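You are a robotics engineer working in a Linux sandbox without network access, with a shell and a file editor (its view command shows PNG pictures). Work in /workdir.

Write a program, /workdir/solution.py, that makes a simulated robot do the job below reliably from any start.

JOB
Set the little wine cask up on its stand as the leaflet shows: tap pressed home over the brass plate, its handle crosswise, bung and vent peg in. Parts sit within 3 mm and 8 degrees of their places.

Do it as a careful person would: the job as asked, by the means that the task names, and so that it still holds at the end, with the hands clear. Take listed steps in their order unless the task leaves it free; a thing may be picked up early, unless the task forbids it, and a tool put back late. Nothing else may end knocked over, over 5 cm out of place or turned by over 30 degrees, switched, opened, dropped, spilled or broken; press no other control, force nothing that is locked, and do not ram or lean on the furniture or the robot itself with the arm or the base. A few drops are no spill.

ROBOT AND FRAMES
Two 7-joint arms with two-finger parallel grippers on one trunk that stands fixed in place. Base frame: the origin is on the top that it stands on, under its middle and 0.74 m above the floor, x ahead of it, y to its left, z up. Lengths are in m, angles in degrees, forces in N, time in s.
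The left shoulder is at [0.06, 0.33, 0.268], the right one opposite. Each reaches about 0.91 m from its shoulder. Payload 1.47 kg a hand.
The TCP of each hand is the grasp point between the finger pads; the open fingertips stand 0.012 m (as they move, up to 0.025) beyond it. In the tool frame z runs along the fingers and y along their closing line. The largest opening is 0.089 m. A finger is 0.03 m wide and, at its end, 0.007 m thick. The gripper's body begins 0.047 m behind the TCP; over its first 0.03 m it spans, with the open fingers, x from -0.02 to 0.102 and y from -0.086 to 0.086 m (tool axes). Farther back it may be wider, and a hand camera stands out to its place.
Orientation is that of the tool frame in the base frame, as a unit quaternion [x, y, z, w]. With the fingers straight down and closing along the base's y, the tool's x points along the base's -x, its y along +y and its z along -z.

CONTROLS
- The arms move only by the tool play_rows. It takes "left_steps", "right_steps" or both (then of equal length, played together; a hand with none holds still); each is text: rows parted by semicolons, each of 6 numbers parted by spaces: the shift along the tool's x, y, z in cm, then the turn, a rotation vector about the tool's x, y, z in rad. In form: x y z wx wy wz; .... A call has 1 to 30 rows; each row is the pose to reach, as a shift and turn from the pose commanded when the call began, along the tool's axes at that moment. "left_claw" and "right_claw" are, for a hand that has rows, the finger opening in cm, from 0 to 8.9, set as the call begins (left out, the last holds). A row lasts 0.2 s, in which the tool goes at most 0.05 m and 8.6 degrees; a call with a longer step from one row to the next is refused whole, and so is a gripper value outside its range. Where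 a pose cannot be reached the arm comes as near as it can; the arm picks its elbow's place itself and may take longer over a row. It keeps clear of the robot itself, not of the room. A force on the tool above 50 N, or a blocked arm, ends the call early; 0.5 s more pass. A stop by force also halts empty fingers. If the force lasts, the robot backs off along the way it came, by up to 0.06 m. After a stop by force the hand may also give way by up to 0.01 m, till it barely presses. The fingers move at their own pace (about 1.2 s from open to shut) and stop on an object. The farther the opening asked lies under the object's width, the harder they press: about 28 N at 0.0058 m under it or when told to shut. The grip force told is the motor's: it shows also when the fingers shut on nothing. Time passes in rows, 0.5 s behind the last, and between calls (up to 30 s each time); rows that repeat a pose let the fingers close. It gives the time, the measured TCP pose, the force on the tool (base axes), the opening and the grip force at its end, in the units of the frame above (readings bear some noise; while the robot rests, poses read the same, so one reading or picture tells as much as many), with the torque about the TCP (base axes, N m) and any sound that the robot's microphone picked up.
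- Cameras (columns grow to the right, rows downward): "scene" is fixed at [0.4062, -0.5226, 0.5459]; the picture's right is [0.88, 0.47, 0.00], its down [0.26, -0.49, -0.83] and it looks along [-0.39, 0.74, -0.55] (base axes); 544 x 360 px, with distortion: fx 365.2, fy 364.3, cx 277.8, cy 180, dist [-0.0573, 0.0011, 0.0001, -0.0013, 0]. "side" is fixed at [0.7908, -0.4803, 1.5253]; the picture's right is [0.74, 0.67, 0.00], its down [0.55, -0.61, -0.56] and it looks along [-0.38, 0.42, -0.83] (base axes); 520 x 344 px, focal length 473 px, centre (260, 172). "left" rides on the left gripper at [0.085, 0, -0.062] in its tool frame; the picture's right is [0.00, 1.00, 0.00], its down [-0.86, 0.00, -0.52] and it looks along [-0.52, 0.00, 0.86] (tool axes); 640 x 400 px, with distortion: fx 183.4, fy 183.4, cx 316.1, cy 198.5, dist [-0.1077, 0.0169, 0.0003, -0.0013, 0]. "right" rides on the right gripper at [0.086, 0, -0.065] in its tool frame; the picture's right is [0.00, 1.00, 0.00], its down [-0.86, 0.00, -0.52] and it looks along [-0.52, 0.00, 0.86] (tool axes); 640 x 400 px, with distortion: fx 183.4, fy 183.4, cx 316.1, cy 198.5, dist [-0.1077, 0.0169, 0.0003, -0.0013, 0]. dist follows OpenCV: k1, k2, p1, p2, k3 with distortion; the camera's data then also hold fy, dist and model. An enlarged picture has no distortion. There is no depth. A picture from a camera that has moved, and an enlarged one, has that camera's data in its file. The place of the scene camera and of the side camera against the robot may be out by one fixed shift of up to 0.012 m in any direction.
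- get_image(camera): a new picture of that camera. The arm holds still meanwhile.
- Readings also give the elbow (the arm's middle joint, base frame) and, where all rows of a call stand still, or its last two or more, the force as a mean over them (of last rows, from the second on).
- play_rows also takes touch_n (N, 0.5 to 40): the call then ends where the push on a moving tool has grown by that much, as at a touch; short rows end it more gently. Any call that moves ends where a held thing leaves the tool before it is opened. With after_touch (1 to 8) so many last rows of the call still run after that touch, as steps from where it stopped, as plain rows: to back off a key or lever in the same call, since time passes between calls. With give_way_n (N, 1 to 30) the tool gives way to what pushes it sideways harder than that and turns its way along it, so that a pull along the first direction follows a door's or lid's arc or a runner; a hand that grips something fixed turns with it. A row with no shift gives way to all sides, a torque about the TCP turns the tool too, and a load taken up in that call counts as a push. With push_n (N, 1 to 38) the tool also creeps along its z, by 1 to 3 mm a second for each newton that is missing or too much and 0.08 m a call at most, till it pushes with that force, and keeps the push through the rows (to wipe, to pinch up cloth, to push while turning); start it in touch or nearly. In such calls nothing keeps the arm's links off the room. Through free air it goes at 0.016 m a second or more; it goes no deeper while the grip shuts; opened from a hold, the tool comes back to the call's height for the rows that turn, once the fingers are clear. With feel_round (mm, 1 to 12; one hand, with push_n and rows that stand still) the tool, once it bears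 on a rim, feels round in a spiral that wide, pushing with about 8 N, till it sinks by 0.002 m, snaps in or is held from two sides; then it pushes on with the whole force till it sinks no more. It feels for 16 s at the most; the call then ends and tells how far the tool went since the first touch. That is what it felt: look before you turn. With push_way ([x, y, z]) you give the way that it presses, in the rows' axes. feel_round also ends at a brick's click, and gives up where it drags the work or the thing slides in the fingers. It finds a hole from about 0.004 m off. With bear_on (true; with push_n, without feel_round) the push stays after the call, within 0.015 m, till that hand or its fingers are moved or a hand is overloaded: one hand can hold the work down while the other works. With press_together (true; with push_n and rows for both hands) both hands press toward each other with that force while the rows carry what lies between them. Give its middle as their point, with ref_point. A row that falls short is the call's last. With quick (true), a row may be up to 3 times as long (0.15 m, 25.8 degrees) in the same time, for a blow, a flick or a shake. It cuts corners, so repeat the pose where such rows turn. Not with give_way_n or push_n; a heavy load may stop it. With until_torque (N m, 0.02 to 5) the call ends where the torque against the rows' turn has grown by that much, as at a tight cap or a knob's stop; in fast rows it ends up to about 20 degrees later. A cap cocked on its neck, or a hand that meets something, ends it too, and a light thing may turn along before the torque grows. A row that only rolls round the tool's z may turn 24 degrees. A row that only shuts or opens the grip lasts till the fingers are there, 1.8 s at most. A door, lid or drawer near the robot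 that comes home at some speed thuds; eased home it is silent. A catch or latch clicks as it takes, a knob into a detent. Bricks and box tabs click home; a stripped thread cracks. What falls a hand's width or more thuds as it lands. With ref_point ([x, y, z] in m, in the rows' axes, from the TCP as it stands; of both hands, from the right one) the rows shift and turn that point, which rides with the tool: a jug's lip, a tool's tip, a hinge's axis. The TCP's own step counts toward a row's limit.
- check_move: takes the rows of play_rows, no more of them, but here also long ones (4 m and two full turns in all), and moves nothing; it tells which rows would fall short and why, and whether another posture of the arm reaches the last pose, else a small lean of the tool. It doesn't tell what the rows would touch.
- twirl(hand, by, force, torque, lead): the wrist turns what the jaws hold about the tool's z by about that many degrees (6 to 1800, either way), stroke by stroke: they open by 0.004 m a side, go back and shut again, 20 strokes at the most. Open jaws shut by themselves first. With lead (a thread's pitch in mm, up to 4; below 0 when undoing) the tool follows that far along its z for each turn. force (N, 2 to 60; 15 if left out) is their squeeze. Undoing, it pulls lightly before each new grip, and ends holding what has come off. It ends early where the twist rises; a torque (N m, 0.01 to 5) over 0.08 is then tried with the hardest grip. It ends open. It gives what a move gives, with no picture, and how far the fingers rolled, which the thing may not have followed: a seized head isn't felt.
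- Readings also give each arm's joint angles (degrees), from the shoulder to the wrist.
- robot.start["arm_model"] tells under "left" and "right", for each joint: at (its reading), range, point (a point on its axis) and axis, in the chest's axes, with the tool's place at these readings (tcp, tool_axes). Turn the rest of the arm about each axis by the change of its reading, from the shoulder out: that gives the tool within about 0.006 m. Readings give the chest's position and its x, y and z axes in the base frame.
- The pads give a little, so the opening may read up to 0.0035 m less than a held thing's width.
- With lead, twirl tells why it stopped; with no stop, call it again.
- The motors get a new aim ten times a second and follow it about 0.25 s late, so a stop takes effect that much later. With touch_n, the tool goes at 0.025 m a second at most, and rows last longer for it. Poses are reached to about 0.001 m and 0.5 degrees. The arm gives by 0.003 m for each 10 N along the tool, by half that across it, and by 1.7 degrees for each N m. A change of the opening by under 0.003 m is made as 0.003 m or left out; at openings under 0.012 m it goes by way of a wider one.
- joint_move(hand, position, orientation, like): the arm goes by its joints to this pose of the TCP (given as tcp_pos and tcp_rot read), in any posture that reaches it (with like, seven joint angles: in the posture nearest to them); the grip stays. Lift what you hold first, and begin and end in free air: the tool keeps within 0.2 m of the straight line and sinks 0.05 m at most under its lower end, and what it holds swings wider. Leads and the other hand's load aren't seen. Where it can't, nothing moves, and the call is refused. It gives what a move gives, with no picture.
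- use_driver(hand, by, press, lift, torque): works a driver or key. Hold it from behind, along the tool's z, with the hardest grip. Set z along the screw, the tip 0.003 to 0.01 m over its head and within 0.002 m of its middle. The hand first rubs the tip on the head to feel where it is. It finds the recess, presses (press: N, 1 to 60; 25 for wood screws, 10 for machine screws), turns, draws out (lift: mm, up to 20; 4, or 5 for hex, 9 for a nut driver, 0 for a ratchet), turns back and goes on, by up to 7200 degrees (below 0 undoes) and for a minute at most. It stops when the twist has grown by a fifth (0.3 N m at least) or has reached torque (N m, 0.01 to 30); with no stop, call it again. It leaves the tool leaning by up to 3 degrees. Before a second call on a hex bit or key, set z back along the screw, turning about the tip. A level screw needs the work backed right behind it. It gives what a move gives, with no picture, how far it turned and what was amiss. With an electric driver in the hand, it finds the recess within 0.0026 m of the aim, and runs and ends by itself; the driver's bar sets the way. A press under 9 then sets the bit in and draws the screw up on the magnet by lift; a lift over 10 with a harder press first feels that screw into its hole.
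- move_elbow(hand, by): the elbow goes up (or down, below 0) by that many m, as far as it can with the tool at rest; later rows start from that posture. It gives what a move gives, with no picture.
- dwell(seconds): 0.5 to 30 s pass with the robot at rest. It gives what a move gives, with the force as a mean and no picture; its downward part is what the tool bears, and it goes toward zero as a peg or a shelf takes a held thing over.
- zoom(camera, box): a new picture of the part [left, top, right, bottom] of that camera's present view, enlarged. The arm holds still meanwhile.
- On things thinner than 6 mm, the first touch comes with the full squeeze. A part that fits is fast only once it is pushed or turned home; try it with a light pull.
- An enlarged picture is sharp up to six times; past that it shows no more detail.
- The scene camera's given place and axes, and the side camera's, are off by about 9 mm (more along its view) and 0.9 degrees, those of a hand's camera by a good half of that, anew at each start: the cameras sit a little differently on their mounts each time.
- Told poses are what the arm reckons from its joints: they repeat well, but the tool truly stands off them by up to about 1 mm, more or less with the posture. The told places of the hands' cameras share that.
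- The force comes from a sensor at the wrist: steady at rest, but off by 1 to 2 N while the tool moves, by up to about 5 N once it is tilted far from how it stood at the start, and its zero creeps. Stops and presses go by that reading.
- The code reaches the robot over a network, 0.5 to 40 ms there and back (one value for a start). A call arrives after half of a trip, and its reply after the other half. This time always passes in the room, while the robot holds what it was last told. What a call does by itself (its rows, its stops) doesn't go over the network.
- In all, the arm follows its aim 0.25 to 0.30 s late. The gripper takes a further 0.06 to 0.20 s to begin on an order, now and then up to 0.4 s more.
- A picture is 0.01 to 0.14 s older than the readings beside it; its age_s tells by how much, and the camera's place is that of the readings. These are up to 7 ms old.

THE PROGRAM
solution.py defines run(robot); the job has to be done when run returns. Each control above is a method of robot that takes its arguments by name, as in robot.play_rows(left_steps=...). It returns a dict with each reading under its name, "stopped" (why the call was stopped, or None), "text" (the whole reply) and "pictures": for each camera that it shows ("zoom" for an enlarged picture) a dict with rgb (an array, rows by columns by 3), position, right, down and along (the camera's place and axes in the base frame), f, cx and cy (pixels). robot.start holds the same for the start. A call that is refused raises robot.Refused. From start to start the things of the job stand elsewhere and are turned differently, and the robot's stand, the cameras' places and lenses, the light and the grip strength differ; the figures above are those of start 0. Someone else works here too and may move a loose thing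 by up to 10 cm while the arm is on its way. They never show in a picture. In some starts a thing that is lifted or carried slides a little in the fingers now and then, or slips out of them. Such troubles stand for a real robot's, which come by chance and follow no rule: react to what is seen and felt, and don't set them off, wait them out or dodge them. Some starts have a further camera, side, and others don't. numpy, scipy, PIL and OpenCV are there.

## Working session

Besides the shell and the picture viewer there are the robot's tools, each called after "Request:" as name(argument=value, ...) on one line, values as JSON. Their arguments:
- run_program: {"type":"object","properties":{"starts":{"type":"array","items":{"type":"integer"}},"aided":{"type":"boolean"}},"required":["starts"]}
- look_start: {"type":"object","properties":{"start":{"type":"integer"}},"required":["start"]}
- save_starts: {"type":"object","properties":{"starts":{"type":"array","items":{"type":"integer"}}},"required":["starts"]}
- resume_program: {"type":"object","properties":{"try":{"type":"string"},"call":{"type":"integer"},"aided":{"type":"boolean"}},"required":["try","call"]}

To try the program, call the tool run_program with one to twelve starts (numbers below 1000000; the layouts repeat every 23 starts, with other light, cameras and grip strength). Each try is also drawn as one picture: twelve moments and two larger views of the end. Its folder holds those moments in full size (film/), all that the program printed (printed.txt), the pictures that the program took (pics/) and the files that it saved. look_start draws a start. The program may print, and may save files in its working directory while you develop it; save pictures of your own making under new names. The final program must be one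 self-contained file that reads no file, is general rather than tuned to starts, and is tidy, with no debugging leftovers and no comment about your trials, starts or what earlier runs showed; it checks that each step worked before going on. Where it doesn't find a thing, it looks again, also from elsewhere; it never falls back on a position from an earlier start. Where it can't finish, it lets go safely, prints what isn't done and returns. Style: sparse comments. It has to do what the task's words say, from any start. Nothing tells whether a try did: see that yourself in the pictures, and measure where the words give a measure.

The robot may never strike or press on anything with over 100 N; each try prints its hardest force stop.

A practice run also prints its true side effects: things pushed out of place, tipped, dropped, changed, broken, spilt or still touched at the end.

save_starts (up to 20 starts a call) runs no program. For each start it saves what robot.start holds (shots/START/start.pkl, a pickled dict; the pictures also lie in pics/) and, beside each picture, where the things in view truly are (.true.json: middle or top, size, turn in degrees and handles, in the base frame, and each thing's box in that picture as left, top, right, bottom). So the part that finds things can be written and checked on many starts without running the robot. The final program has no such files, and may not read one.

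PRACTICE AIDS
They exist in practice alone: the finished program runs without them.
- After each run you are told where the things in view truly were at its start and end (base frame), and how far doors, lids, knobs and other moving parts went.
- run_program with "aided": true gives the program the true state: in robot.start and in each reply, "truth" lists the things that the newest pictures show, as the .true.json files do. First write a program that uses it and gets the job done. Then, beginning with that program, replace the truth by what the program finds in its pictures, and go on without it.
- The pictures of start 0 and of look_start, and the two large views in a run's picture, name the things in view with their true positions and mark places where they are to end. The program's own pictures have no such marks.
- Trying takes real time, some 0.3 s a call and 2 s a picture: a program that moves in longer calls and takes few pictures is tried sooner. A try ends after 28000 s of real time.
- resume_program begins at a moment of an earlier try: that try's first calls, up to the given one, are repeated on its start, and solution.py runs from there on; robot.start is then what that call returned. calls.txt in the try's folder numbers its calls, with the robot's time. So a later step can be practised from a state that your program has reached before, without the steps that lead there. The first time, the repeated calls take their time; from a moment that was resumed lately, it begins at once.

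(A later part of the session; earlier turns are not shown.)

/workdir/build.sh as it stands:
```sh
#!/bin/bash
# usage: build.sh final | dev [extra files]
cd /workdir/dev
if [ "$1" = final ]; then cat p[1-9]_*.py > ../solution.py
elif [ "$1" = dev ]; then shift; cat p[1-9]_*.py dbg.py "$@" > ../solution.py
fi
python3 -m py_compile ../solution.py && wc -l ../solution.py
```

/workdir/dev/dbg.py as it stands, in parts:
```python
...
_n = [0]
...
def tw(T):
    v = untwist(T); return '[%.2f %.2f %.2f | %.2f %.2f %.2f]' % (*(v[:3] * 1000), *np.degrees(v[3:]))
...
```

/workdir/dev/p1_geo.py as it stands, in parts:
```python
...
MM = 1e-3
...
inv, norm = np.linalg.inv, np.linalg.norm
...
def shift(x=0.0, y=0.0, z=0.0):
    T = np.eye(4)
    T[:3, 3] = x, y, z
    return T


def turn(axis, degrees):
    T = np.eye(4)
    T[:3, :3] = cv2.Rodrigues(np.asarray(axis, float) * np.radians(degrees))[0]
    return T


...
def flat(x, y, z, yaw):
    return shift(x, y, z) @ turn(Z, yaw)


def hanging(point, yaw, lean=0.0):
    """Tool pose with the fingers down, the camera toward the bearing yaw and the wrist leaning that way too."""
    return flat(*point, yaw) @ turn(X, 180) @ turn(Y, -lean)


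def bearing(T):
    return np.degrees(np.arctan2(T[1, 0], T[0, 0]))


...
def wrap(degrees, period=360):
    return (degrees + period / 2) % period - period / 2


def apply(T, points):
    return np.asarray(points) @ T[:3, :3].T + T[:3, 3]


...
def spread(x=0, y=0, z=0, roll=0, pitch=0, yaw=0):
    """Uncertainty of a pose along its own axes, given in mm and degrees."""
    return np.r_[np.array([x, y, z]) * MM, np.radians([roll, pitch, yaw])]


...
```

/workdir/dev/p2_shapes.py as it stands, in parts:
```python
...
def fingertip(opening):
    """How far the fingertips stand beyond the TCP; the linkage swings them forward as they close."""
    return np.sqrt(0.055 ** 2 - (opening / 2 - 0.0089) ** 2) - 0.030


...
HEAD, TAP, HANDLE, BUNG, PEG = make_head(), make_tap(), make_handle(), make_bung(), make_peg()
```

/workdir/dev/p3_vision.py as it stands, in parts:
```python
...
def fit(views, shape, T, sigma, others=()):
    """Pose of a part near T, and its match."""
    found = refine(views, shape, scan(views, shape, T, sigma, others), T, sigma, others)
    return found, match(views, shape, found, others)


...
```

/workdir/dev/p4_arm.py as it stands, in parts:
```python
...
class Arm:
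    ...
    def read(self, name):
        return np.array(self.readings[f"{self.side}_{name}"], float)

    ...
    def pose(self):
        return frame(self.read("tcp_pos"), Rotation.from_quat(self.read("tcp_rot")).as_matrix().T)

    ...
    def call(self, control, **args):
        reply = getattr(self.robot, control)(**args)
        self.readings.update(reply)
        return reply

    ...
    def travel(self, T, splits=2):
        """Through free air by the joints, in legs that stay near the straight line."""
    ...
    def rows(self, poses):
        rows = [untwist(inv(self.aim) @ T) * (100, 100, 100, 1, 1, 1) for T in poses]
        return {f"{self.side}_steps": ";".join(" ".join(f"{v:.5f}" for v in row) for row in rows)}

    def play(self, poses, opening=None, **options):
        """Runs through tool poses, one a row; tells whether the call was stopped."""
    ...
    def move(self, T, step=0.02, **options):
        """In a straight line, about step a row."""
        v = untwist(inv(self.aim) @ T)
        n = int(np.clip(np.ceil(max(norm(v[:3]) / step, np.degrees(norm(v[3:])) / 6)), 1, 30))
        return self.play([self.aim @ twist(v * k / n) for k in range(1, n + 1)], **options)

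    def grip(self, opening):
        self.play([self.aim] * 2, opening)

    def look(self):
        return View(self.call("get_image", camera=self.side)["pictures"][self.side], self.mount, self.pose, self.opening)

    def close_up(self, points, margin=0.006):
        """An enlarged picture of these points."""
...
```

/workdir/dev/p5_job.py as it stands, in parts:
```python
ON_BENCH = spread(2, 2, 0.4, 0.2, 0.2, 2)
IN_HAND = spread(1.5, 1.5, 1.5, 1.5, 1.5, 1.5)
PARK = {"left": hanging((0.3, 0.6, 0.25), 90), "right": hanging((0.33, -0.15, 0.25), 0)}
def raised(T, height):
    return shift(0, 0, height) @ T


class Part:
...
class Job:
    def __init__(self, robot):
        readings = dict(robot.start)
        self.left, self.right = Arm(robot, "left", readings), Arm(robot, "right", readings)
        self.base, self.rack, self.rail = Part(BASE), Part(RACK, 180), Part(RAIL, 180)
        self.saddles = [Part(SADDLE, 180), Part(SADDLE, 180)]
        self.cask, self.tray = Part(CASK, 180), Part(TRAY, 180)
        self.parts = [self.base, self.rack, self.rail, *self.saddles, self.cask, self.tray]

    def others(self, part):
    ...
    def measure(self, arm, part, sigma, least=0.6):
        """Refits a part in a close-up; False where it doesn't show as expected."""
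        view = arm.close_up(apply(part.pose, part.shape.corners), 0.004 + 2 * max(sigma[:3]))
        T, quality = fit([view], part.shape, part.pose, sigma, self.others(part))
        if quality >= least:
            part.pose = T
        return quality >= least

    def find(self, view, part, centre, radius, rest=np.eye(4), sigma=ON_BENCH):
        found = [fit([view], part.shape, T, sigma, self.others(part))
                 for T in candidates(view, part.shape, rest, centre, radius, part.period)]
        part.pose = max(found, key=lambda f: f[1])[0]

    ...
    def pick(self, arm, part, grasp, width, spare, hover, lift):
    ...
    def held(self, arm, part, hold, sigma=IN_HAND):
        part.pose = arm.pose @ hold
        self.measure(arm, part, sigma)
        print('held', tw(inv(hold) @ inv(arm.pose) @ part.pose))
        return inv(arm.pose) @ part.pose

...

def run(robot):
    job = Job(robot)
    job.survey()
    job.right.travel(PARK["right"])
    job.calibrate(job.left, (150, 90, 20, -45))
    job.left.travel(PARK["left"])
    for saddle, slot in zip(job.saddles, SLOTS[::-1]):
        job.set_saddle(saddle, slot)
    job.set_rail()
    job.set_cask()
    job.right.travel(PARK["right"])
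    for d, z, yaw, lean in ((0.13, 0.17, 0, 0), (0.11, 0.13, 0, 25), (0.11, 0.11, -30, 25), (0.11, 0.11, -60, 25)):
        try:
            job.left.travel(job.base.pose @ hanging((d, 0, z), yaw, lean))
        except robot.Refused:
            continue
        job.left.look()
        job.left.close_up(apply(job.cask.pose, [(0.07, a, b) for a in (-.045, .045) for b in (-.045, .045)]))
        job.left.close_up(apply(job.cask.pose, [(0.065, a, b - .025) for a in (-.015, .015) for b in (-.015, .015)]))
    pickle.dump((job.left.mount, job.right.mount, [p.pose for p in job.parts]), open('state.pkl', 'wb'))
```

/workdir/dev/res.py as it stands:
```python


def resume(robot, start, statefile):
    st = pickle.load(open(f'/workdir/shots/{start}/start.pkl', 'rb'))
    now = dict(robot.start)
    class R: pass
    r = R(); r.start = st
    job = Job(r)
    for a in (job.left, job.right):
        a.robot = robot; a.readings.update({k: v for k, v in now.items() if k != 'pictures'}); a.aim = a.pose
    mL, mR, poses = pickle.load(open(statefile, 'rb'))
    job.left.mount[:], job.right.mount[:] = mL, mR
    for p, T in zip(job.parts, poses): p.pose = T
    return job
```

```bash
cd /workdir
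python3 - <<'E'
s=open('/workdir/dev/p5_job.py').read()
s=s.replace('''        self.parts = [self.base, self.rack, self.rail, *self.saddles, self.cask, self.tray]
''','''        self.tap, self.handle, self.bung, self.peg = Part(TAP), Part(HANDLE, 180), Part(BUNG), Part(PEG)
        self.parts = [self.base, self.rack, self.rail, *self.saddles, self.cask, self.tray,
                      self.tap, self.handle, self.bung, self.peg]
''')
a=s.index("def run(robot):")
s=s[:a].rstrip()+'''

    def find_tray(self):
        arm, tray = self.left, self.tray
        arm.travel(hanging((0.24, 0.43, 0.16), 60))
        self.find(arm.look(), tray, (0.2, 0.45), 0.2)
        tray.pose = flat(*tray.pose[:2, 3], 0, wrap(bearing(tray.pose) - 90, 180) + 90)
        self.measure(arm, tray, ON_BENCH)
        self.tap.pose = tray.pose @ shift(-0.08, 0, 0.0305) @ turn(Y, 2)
        for part, x in ((self.handle, -0.025), (self.bung, 0.03), (self.peg, 0.08)):
            part.pose = tray.pose @ shift(x, 0, 0.018)

    def squeeze(self, step):
        """Moves both hands toward each other along the cask; tells the force and what was heard."""
        axis = self.cask.pose[:3, 0]
        drift = np.clip((self.right.pose - self.braced)[:3, 3] @ axis, -MM, MM)
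        goals = shift(*(-(step + drift) * axis)) @ self.left.aim, shift(*((step - drift) * axis)) @ self.right.aim
        reply = self.left.call("play_rows", **self.left.rows([goals[0]] * 2), **self.right.rows([goals[1]] * 2))
        self.left.aim, self.right.aim = goals
        print('  squeeze', self.left.read("ft_force"), self.right.read("ft_force"), '%.1f' % (drift * 1000), reply.get("heard"))
        return self.left.read("ft_force") @ axis, reply.get("heard", "")

    def set_tap(self):
        arm, tap, cask, right = self.left, self.tap, self.cask, self.right
        arm.travel(cask.pose @ hanging((0.125, 0, 0.05), -10, 10))
        head = Part(HEAD)
        head.pose = cask.pose
        view = arm.close_up(apply(head.pose, HEAD.points))
        head.pose, m = fit([view], HEAD, head.pose, spread(1.5, 1.5, 1, 1, .2, .2))
        arm.travel(raised(arm.aim, 0.03))
        brace = cask.pose @ hanging((-0.070, 0, -0.020), 180, 10) @ shift(0.015, 0, -fingertip(0.065))
        axis = cask.pose[:3, 0]
        right.travel(raised(shift(*(-0.02 * axis)) @ brace, 0.1))
        right.grip(0.065)
        right.move(shift(*(-0.02 * axis)) @ brace, 0.01, touch_n=5)
        right.move(shift(*(-0.0007 * axis)) @ brace, 0.005)
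        self.braced = brace
        hold = self.pick(arm, tap, hanging((0, 0, -0.008), -10, 12) @ shift(0.005, 0, -0.025), 0.018, 0.012, 0.05, 0.1)
        seat = head.pose @ shift(0.096, 0, -0.02)
        arm.travel(raised(seat @ shift(0.02, 0, 0) @ inv(hold), 0.05))
        hold = self.held(arm, tap, hold, spread(1.5, .3, 1.5, .3, 2, 2))
        arm.move(seat @ shift(0.017, 0, 0) @ inv(hold), 0.01)
        arm.move(seat @ shift(-0.003, 0, 0) @ inv(hold), 0.001, touch_n=4)
        print('tap in', tw(inv(seat) @ arm.pose @ hold), arm.read('ft_force'))
        tap.pose = arm.pose @ hold
        arm.grip(0.026)
        push = tap.pose @ hanging((0.009, 0, -0.002), -10, 10) @ shift(0.015, 0, -fingertip(0))
        arm.move(shift(*(0.005 * axis)) @ push, 0.005)
        self.measure(arm, tap, IN_HAND)
        print('tap loose', tw(inv(seat) @ tap.pose))
        arm.grip(0)
        arm.move(shift(*(-0.003 * axis)) @ push, 0.001, touch_n=3)
        self.braced = right.pose
        for _ in range(20):
            force, heard = self.squeeze(1.5 * MM)
            if heard or force > 44:
                break
        while force > 3:
            force, _ = self.squeeze(-min(4, max(1, force / 2.5)) * MM)
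        arm.move(shift(*(0.012 * axis)) @ arm.aim, 0.004)
        right.move(shift(*(-0.012 * axis)) @ right.aim, 0.004)
        right.move(raised(right.aim, 0.09))
        arm.move(raised(arm.aim, 0.05))
        arm.grip(0.06)
        self.measure(arm, tap, IN_HAND)
        print('tap home', tw(inv(seat) @ tap.pose))

    def plug(self, part, grasp, width, seat, depth, top):
        arm = self.left
        arm.travel(raised(arm.aim, max(0, 0.2 - arm.aim[2, 3])))
        hold = self.pick(arm, part, grasp, width, 0.012, 0.07, 0.17)
        arm.travel(raised(seat @ inv(hold), depth + 0.03))
        hold = self.held(arm, part, hold, spread(1, .3, 2, .3, 1.5, 1))
        goal = seat @ inv(hold)
        arm.move(raised(goal, depth + 0.003))
        arm.move(raised(goal, -0.003), 0.0015, touch_n=3)
        print('lowered', tw(inv(goal) @ arm.pose), arm.read('ft_force'), arm.readings.get('heard'))
        part.pose = arm.pose @ hold
        arm.grip(width + 0.008)
        arm.move(part.pose @ hanging((0, 0, top + 0.006 + fingertip(0)), 0))
        self.measure(arm, part, IN_HAND)
        print('loose', tw(inv(seat) @ part.pose))
        arm.grip(0)
        arm.move(raised(arm.aim, -0.012), 0.0015, touch_n=3)
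        for k in range(16):
            arm.readings.pop('heard', None)
            arm.play([raised(arm.aim, -0.001)] * 2)
            print('  press', '%.1f' % (arm.pose[2, 3] * 1000), arm.read('ft_force'), arm.readings.get('heard'))
            if arm.readings.get('heard') or arm.read('ft_force')[2] > 42:
                break
        arm.move(raised(arm.pose, 0.003), 0.003)
        arm.move(raised(arm.aim, 0.04))
        arm.grip(0.06)
        self.measure(arm, part, IN_HAND)
        print('home', tw(inv(seat) @ part.pose))

    def set_handle(self):
        right = self.right
        right.grip(0)
        lean = self.cask.pose @ hanging((-0.052, 0, 0.0477), 180, 10) @ shift(0, 0, -fingertip(0))
        right.move(raised(lean, 0.01))
        right.move(raised(lean, -0.005), 0.0015, touch_n=3)
        right.play([right.aim] * 8, push_n=22, push_way=(inv(right.aim)[:3, :3] @ -Z).tolist(), bear_on=True)
        self.plug(self.handle, hanging((0, 0, 0.006 + fingertip(0.03)), 0), 0.03, self.tap.pose @ shift(0, 0, 0.012), 0.016, 0.02)
        right.move(raised(right.pose, 0.005), 0.002)
        right.move(raised(right.aim, 0.06))
        right.travel(PARK["right"])

    def set_bung(self):
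        self.left.move(raised(self.left.aim, 0.04))
        self.left.travel(self.cask.pose @ hanging((-0.03, 0, 0.14), 0))
        self.measure(self.left, self.cask, IN_HAND)
        self.plug(self.bung, hanging((0, 0, 0.002 + fingertip(0.026)), 0), 0.026, self.cask.pose @ shift(0, 0, 0.052), 0.013, 0.012)

    def set_peg(self):
        self.plug(self.peg, hanging((0, 0, 0.002 + fingertip(0.013)), 0), 0.013, self.bung.pose @ shift(0, 0, 0.012), 0.015, 0.017)
'''
open('/workdir/dev/p5_job.py','w').write(s)
E
cat > dev/e4.py <<'E'


def run(robot):
    job = resume(robot, 6, '/workdir/runs/011_start6/state.pkl')
    for f in (job.find_tray, job.set_tap, job.set_handle, job.set_bung, job.set_peg):
        print('==', f.__name__)
        f()
        pickle.dump((job.left.mount, job.right.mount, [p.pose for p in job.parts]), open('state%d.pkl' % _n[0], 'wb'))
    job.left.travel(PARK['left'])
E
./build.sh dev res.py e4.py
```

```text
1011 ../solution.py
```

Request:
resume_program(try="011_start6", call=107)

```text
start 6: the program ran to its end; ended at 380 s after 176 calls; force stops 0; side effects: none; picture: runs/016_start6/film.png
truly, at the start (base frame, m): cask stand base middle [0.22, 0.105, 0.01], turned 94.0 degrees; cask saddle middle [0.21, -0.12, 0.034], turned 90.0 degrees; cask saddle middle [0.14, -0.12, 0.034], turned 90.0 degrees; notched rail middle [0.297, -0.148, 0.01], turned 115.0 degrees; little wine cask middle [0.06, 0.15, 0.07], turned -180.0 degrees; tap handle middle [0.225, 0.42, 0.02], turned -180.0 degrees; wooden bung middle [0.225, 0.475, 0.018], turned 90.0 degrees; vent peg middle [0.225, 0.525, 0.019], turned 90.0 degrees; brass tap middle [0.225, 0.345, 0.022], turned -180.0 degrees
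truly, at the end (base frame, m): cask stand base middle [0.221, 0.105, 0.01], turned 94.0 degrees; cask saddle middle [0.221, 0.12, 0.039], turned -176.0 degrees; cask saddle middle [0.226, 0.04, 0.039], turned -176.0 degrees; notched rail middle [0.223, 0.08, 0.037], turned 94.0 degrees; little wine cask middle [0.223, 0.081, 0.116], turned -176.0 degrees; tap handle middle [0.218, 0.171, 0.114], turned -177.0 degrees; wooden bung middle [0.223, 0.08, 0.155], turned 94.0 degrees; vent peg middle [0.223, 0.08, 0.168], turned 72.0 degrees; brass tap middle [0.218, 0.157, 0.075], turned -176.0 degrees
 -0.4 None
  squeeze [-0.9  6.9  3.1] [ 0.1 -8.7  1.9] -0.9 None
  squeeze [-1.2  2.1  0.4] [-0.7 -2.4 -0.3] 0.2 None
tap home [0.84 -0.76 1.56 | 1.15 -0.28 -0.60]
== set_handle
held [-0.00 -0.00 0.00 | 0.00 0.00 0.00]
lowered [-0.44 -0.33 -18.35 | -0.07 -0.11 0.11] [-0.1 -0.1  0.2] snap
loose [-0.50 0.31 18.35 | -0.07 0.11 -0.11]
  press 159.5 [-0.1  0.5  2.6] None
  press 159.0 [-0.4  0.6  4.5] None
  press 158.7 [-0.4  0.7  5. ] None
  press 158.2 [-0.9  0.7  6.9] None
  press 158.0 [-0.9  0.8  7.8] None
  press 157.1 [-1.2  0.9  9.6] None
  press 156.8 [-1.5  1.1 13.5] None
  press 156.7 [-1.4  1.  13.4] None
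  press 156.6 [-0.9  1.3 16.1] None
  press 156.6 [-1.3  1.6 19. ] None
  press 156.8 [-1.8  1.9 21.8] None
  press 156.7 [-3.1  1.8 24.5] None
  press 156.5 [-3.   1.9 27.3] None
  press 156.4 [-2.6  2.4 29.9] None
  press 156.4 [-2.2  2.7 32.6] None
  press 156.3 [-2.6  2.8 35.2] None
home [-0.64 -0.58 18.67 | 0.17 -2.41 0.17]
== set_bung
held [-0.42 0.12 0.15 | 0.08 -0.01 0.00]
lowered [0.13 0.10 -10.84 | -0.02 -0.17 0.05] [ 0.1 -0.3 -1.1] None
loose [0.49 0.20 10.86 | 0.10 0.09 -0.05]
  press 201.6 [ 0.2 -0.4  1. ] None
  press 201.5 [0.  0.  2.9] None
  press 201.1 [0.  0.4 4.6] None
  press 200.7 [0.6 0.  7.4] None
  press 200.1 [0.  1.  6.9] None
  press 199.2 [0.2 1.4 7. ] None
  press 198.9 [ 0.6  0.8 10.5] None
  press 198.9 [ 0.5  0.8 10.6] None
  press 197.9 [-0.5 -0.1 11.1] None
  press 196.7 [ 0.4  0.4 11.5] None
  press 196.7 [-0.7  0.1 13.6] None
  press 195.3 [ 0.   0.6 14.3] None
  press 194.9 [-0.8 -0.3 14.2] None
  press 193.7 [ 0.   0.5 14.7] None
  press 193.0 [-0.7 -0.1 14.3] None
  press 191.9 [-0.9  0.1 15.6] None
home [0.49 0.20 10.86 | 0.10 0.09 -0.05]
== set_peg
held [0.39 0.15 0.94 | -0.01 -0.53 0.00]
lowered [-0.45 -0.05 2.84 | -0.03 0.29 -0.08] [ 0.4 -1.  -0.1] None
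loose [-0.35 0.03 -2.84 | -0.03 -0.29 0.08]
  press 210.1 [ 0.4 -0.2  0.3] None
  press 209.0 [ 0.1 -0.2  0.5] None
  press 208.8 [-0.1 -0.5  2.9] None
  press 208.7 [-0.3  0.6  6.2] None
  press 208.6 [-0.3  1.3  8.9] None
  press 208.6 [-0.3  1.1  8.8] None
  press 208.5 [-0.4  2.  11.5] None
  press 208.5 [ 0.2  1.4 14.1] None
  press 208.4 [ 0.2  1.9 16.8] None
  press 208.3 [ 0.   2.6 19.5] None
  press 208.3 [-1.1  2.2 21.9] None
  press 208.2 [-0.4  3.7 24.9] None
  press 208.1 [-1.8  3.3 27.6] None
  press 208.1 [-1.1  4.7 30.5] None
  press 208.0 [-1.2  3.1 32.7] None
  press 208.0 [-1.7  3.8 35.6] None
home [-0.35 0.03 -2.84 | -0.03 -0.29 0.08]
```

```bash
cd /workdir; ls; ls dev runs; wc -l dev/*.py
```

```text
__pycache__
build.sh
dev
m.png
m2.png
mont.py
pics
runs
shots
sl.sh
solution.py
start0
tr.py
dev:
base0.py
dbg.py
e1.py
e2.py
e3.py
e4.py
e5.py
g1.py
g2.py
g3.py
g4.py
g5.py
g6.py
he006.npy
he007left.npy
he007right.npy
k2.py
k3.py
k4.py
kin.py
lib.py
p1_geo.py
p2_shapes.py
p3_vision.py
p4_arm.py
p5_job.py
plan0.py
res.py
t1.py
t2.py
t3.py
t4.py
t5.py
vis0.py

runs:
003_start6
004_start6
005_start6
006_start6
007_start0
008_start0
009_start4
010_start4
011_start6
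012_start6
013_start6
014_start6
015_start22
016_start6
   42 dev/base0.py
   50 dev/dbg.py
   26 dev/e1.py
   52 dev/e2.py
   49 dev/e3.py
    9 dev/e4.py
   20 dev/e5.py
   15 dev/g1.py
   20 dev/g2.py
   12 dev/g3.py
   18 dev/g4.py
   12 dev/g5.py
   10 dev/g6.py
   38 dev/k2.py
    9 dev/k3.py
   14 dev/k4.py
   38 dev/kin.py
   46 dev/lib.py
  202 dev/p1_geo.py
  134 dev/p2_shapes.py
  232 dev/p3_vision.py
  111 dev/p4_arm.py
  257 dev/p5_job.py
   26 dev/plan0.py
   16 dev/res.py
   11 dev/t1.py
   19 dev/t2.py
   18 dev/t3.py
    8 dev/t4.py
   14 dev/t5.py
   96 dev/vis0.py
 1624 total
```

```bash
cd /workdir/dev; cat p1_geo.py p2_shapes.py
```

```text
"""Sets the table cask up on its stand, in the leaflet's order.

Parts are found by fitting their edges to the hand cameras' pictures. The right hand builds the stand, lays the cask
on it and steadies it; the left hand fits tap, handle, bung and vent peg. Poses are 4x4 matrices in the base frame.
"""
import cv2
import numpy as np
from scipy.optimize import least_squares
from scipy.spatial import ConvexHull
from scipy.spatial.transform import Rotation

MM = 1e-3
X, Y, Z = np.eye(3)
inv, norm = np.linalg.inv, np.linalg.norm


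class Trouble(Exception):
    """A step did not work."""


def shift(x=0.0, y=0.0, z=0.0):
    T = np.eye(4)
    T[:3, 3] = x, y, z
    return T


def turn(axis, degrees):
    T = np.eye(4)
    T[:3, :3] = cv2.Rodrigues(np.asarray(axis, float) * np.radians(degrees))[0]
    return T


def frame(origin, axes):
    T = shift(*origin)
    T[:3, :3] = Rotation.from_matrix(np.array(axes).T).as_matrix()
    return T


def twist(v):
    return shift(*v[:3]) @ turn(v[3:], 180 / np.pi)


def untwist(T):
    return np.r_[T[:3, 3], Rotation.from_matrix(T[:3, :3]).as_rotvec()]


def flat(x, y, z, yaw):
    return shift(x, y, z) @ turn(Z, yaw)


def hanging(point, yaw, lean=0.0):
    """Tool pose with the fingers down, the camera toward the bearing yaw and the wrist leaning that way too."""
    return flat(*point, yaw) @ turn(X, 180) @ turn(Y, -lean)


def bearing(T):
    return np.degrees(np.arctan2(T[1, 0], T[0, 0]))


def tilt(T):
    return np.degrees(np.arccos(np.clip(T[2, 2], -1, 1)))


def wrap(degrees, period=360):
    return (degrees + period / 2) % period - period / 2


def apply(T, points):
    return np.asarray(points) @ T[:3, :3].T + T[:3, 3]


def unit(v):
    return v / np.maximum(norm(v, axis=-1, keepdims=True), 1e-12)


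def apart(A, B):
    """Distance and angle between two poses."""
    v = untwist(inv(A) @ B)
    return norm(v[:3]), np.degrees(norm(v[3:]))


def spread(x=0, y=0, z=0, roll=0, pitch=0, yaw=0):
    """Uncertainty of a pose along its own axes, given in mm and degrees."""
    return np.r_[np.array([x, y, z]) * MM, np.radians([roll, pitch, yaw])]


def across(axis):
    u = unit(np.cross(axis, Y if abs(axis[1]) < 0.9 else X))
    return u, np.cross(axis, u)


class Shape:
    """Edges, round surfaces and convex solids of a part; built in mm, kept in m."""

    def __init__(self, name, step):
        self.name, self.step = name, step
        self.points, self.ways = np.zeros((0, 3)), np.zeros((0, 3))
        self.corners, self.solids, self.cones = np.zeros((0, 3)), [], []

    def _add(self, points, ways):
        self.points = np.vstack([self.points, points * MM])
        self.ways = np.vstack([self.ways, ways])

    def _stations(self, length, least=1):
        n = max(least, round(length / self.step))
        return (np.arange(n)[:, None] + 0.5) / n

    def line(self, a, b):
        a, b = np.array(a, float), np.array(b, float)
        t = self._stations(norm(b - a), 2)
        self._add(a + (0.04 + 0.92 * t) * (b - a), np.tile(unit(b - a), (len(t), 1)))

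    def outline(self, points):
        for a, b in zip(points, points[1:] + points[:1]):
            self.line(a, b)

    def rect(self, x, y, z):
        self.outline([(x[0], y[0], z), (x[1], y[0], z), (x[1], y[1], z), (x[0], y[1], z)])

    def ring(self, centre, axis, radius):
        u, w = across(axis)
        a = 2 * np.pi * self._stations(2 * np.pi * radius, 10)
        self._add(np.array(centre) + radius * (np.cos(a) * u + np.sin(a) * w), np.cos(a) * w - np.sin(a) * u)

    def solid(self, points):
        points = np.array(points, float) * MM
        self.corners = np.vstack([self.corners, points])
        self.solids.append(np.unique(ConvexHull(points).equations.round(7), axis=0))

    def block(self, x, y, z):
        self.solid([(a, b, c) for a in x for b in y for c in z])

    def box(self, x, y, z, foot=True):
        self.block(x, y, z)
        for c in z if foot else z[1:]:
            self.rect(x, y, c)
        for a in x:
            for b in y:
                self.line((a, b, z[0]), (a, b, z[1]))

    def rounded(self, x, y, z, radius):
        """A box with rounded edges, which show only as outlines."""
        ends = np.array([x, y, z]) + (radius, -radius)
        corners = np.array([(a, b, c) for a in ends[0] for b in ends[1] for c in ends[2]])
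        for k, axis in enumerate((X, Y, Z)):
            t = self._stations(ends[k, 1] - ends[k, 0]) * (ends[k, 1] - ends[k, 0])
            for start in corners[corners[:, k] == ends[k, 0]]:
                self.cones.append(((start + t * axis) * MM, np.full_like(t, radius * MM), 0, axis))
        ways = unit(np.array([(a, b, c) for a in (-1, 0, 1) for b in (-1, 0, 1) for c in (-1, 0, 1)], float))
        self.solid((corners[:, None] + radius * ways).reshape(-1, 3))

    def plate(self, profile, half, pieces, smooth=()):
        """A profile in x and z, drawn out along y; pieces are its convex parts, smooth the x where it has no corner."""
        for y in (-half, half):
            self.outline([(x, y, z) for x, z in profile])
        for x, z in profile:
            if abs(x) not in smooth:
                self.line((x, -half, z), (x, half, z))
        for piece in pieces:
            self.solid([(x, y, z) for x, z in piece for y in (-half, half)])

    def turned(self, origin, axis, profile, rings=None):
        """A convex body of revolution from (station, radius) pairs."""
        origin = np.array(origin, float)
        u, w = across(axis)
        for k in range(len(profile)) if rings is None else rings:
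            self.ring(origin + profile[k][0] * axis, axis, profile[k][1])
        for (t0, r0), (t1, r1) in zip(profile, profile[1:]):
            s = self._stations(t1 - t0)
            self.cones.append(((origin + (t0 + s * (t1 - t0)) * axis) * MM, (r0 + s * (r1 - r0)) * MM,
                               (r1 - r0) / (t1 - t0), axis))
        self.solid([origin + t * axis + r * (np.cos(a) * u + np.sin(a) * w)
                    for t, r in profile for a in np.arange(16) * np.pi / 8])

    def edges(self, eye):
        """Edge points and their directions, with the outlines of round surfaces as seen from eye."""
        points, ways = [self.points], [self.ways]
        for centres, radii, slope, axis in self.cones:
            d = eye - centres
            height = d @ axis[:, None]
            out = d - height * axis
            cos = (radii + slope * height) / np.maximum(norm(out, axis=1, keepdims=True), 1e-9)
            ok = abs(cos[:, 0]) < 0.98
            cos, out = cos[ok], unit(out[ok])
            for side in (-1, 1):
                radial = cos * out + side * np.sqrt(1 - cos ** 2) * np.cross(axis, out)
                points.append(centres[ok] + radii[ok] * radial)
                ways.append(unit(axis + slope * radial))
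        return np.vstack(points), np.vstack(ways)

    def hides(self, eye, points, margin):
        """Which points lie behind the solids, grown by margin."""
        hidden = np.zeros(len(points), bool)
        rays = points - eye
        for planes in self.solids:
            start = planes[:, :3] @ eye + planes[:, 3] - margin
            rate = rays @ planes[:, :3].T
            t = -start / np.where(abs(rate) < 1e-12, 1e-12, rate)
            enter = np.where(rate <= -1e-12, t, 0).max(1)
            leave = np.where(rate > -1e-12, t, 1).min(1)
            hidden |= np.maximum(enter, 0) < np.minimum(leave, 1)
        return hidden


SLOTS = (-65, 15)
CASK_RADIUS, LUG_TOP = 52.0, 75.0


def make_base():
    s = Shape("base", 5)
    s.block((-110, 110), (-60, 60), (0, 20))
    s.rect((-110, 110), (-60, 60), 20)
    s.ring((75, 0, 20.5), Z, 25.8)
    s.step = 2.5
    for x in SLOTS:
        s.rect((x - 6.35, x + 6.35), (-25.4, 25.4), 20)
    return s


def make_saddle():
    s = Shape("saddle", 2.5)
    horn = [(6.8, 49), (19.5, 52), (31, 58.7), (40.3, 68), (46, 68)]
    half = [(6.8, 29)] + horn + [(46, 15), (25, 15), (25, 0)]
    pieces = [[(-25, 0), (25, 0), (25, 29), (-25, 29)]]
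    for side in (-1, 1):
        pieces += [[(side * a[0], 15), (side * a[0], a[1]), (side * b[0], b[1]), (side * (b[0] + 1e-3), 15)]
                   for a, b in zip(horn, horn[1:])]
        pieces.append([(side * 6.8, 15), (side * 6.8, 49), (side * 46, 58), (side * 46, 15)])
    s.plate(half + [(-x, z) for x, z in half[::-1]], 6, pieces, smooth=(19.5, 31))
    return s


def make_rail():
    s = Shape("rail", 3)
    half = [(58, 20), (58, 0), (46.7, 0), (46.7, 7.3), (33.3, 7.3), (33.3, 0)]
    s.plate(half + [(-x, z) for x, z in half[::-1]], 6, [[(-58, 7.3), (58, 7.3), (58, 20), (-58, 20)]])
    for x in ((-58, -46.7), (-33.3, 33.3), (46.7, 58)):
        s.block(x, (-6, 6), (0, 20))
    return s


def make_rack():
    s = Shape("rack", 4)
    for y in ((-54.5, -42.5), (-27.5, 27.5), (42.5, 54.5)):
        s.block((-49.7, 49.7), y, (0, 15))
        s.rect((-49.7, 49.7), y, 15)
        for x in (-40, 40):
            s.ring((x, sum(y) / 2, 17), Z, 3.1)
    return s


def make_cask(g=(52, 44.2, 20, 29.1, 58, 69.2, 75, 27, 22, 10.6, 8.37, 0.01)):
    s = Shape("cask", 5)
    def radius(t):
        return g[0] - (g[0] - g[1]) * (t / 70) ** 2
    s.turned((0, 0, 0), X, [(t, radius(t)) for t in np.linspace(-70, 70, 9)], rings=[])
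    for t in g[2:6]:
        for side in (-1, 1):
            s.ring((side * t, 0, 0), X, radius(t) + g[11])
    s.step = 2
    for x in ((-g[7], -g[8]), (g[8], g[7])):
        s.box(x, (-g[9], g[9]), (51.5, g[6]), foot=False)
    s.ring((0, 0, g[0] - 0.3), Z, g[10])
    return s


def make_tray():
    s = Shape("tray", 5)
    s.block((-110, 110), (-22, 22), (0, 18))
    s.rect((-110, 110), (-22, 22), 18)
    return s


def make_tap(g=(9, 12, -10, 7, 9, 32, 36, 5.5, 49, 6.15, 4.7)):
    s = Shape("tap", 1.5)
    s.turned((0, 0, 0), Z, [(g[2], g[0]), (g[1], g[0])])
    s.ring((0, 0, g[1]), Z, g[9])
    s.ring((0, 0, g[1] - 1.6), Z, g[10])
    s.turned((0, 0, 0), -X, [(7, g[3]), (g[5], g[3])], rings=[1])
    s.turned((0, 0, 0), -X, [(g[5], g[4]), (g[6], g[4])])
    s.turned((0, 0, 0), -X, [(g[6], g[7]), (g[8] - 2, g[7]), (g[8], g[7] - 1.3)], rings=[0, 2])
    return s


def make_handle(g=(4, 15, 6, 20, 7, 1.5, 4.4, 16, 1.0)):
    s = Shape("handle", 1.5)
    s.rounded((-g[0], g[0]), (-g[1], g[1]), (g[2], g[3]), g[5])
    s.turned((0, 0, 0), Z, [(0, g[4]), (g[2], g[4])])
    s.turned((0, 0, 0), Z, [(-g[7], g[6] - g[8]), (-g[7] + 1.5, g[6]), (0, g[6])], rings=[0])
    return s


def make_bung(g=(13, 12, 4.1, 8, 13, 1.0)):
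    s = Shape("bung", 1.5)
    s.turned((0, 0, 0), Z, [(0, g[0]), (g[1], g[0])])
    s.ring((0, 0, g[1]), Z, g[2])
    s.turned((0, 0, 0), Z, [(-g[4], g[3] - g[5]), (-g[4] + 1.5, g[3]), (0, g[3])], rings=[0])
    return s


def make_peg(g=(5.9, 6.5, 14, 4.5, 17, 2.5, 15, 0.7)):
    s = Shape("vent peg", 1.2)
    s.turned((0, 0, 0), Z, [(0, g[0]), (g[2], g[1]), (g[4], g[3])], rings=[0, 2])
    s.turned((0, 0, 0), Z, [(-g[6], g[5] - g[7]), (-g[6] + 1.5, g[5]), (0, g[5])], rings=[0])
    return s


def make_head():
    s = Shape("cask head", 4)
    s.ring((70, 0, 0), X, 44.3)
    s.ring((70, 0, 0), X, 38)
    s.step = 0.7
    s.ring((60, 0, -20), X, 5.85)
    s.corners = s.points
    return s


def fingertip(opening):
    """How far the fingertips stand beyond the TCP; the linkage swings them forward as they close."""
    return np.sqrt(0.055 ** 2 - (opening / 2 - 0.0089) ** 2) - 0.030


def make_gripper(opening):
    s = Shape("gripper", 5)
    w, tip = opening / 2 / MM, fingertip(opening) / MM
    for side in (-1, 1):
        s.solid([(x, side * y, z) for x in (-15.5, 15.5)
                 for y, z in ((w, tip), (w + 8, tip), (w, tip - 42), (w + 16, tip - 42))])
        s.solid([(x, side * y, z) for x in (-19, 19)
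                 for y, z in ((w + 4, tip - 40), (w + 26, tip - 36), (w + 45, tip - 62), (10, -70), (60, -70))])
    s.block((-40, 39), (-60, 60), (-200, -46))
    return s


BASE, SADDLE, RAIL, RACK, CASK, TRAY = make_base(), make_saddle(), make_rail(), make_rack(), make_cask(), make_tray()
HEAD, TAP, HANDLE, BUNG, PEG = make_head(), make_tap(), make_handle(), make_bung(), make_peg()
```

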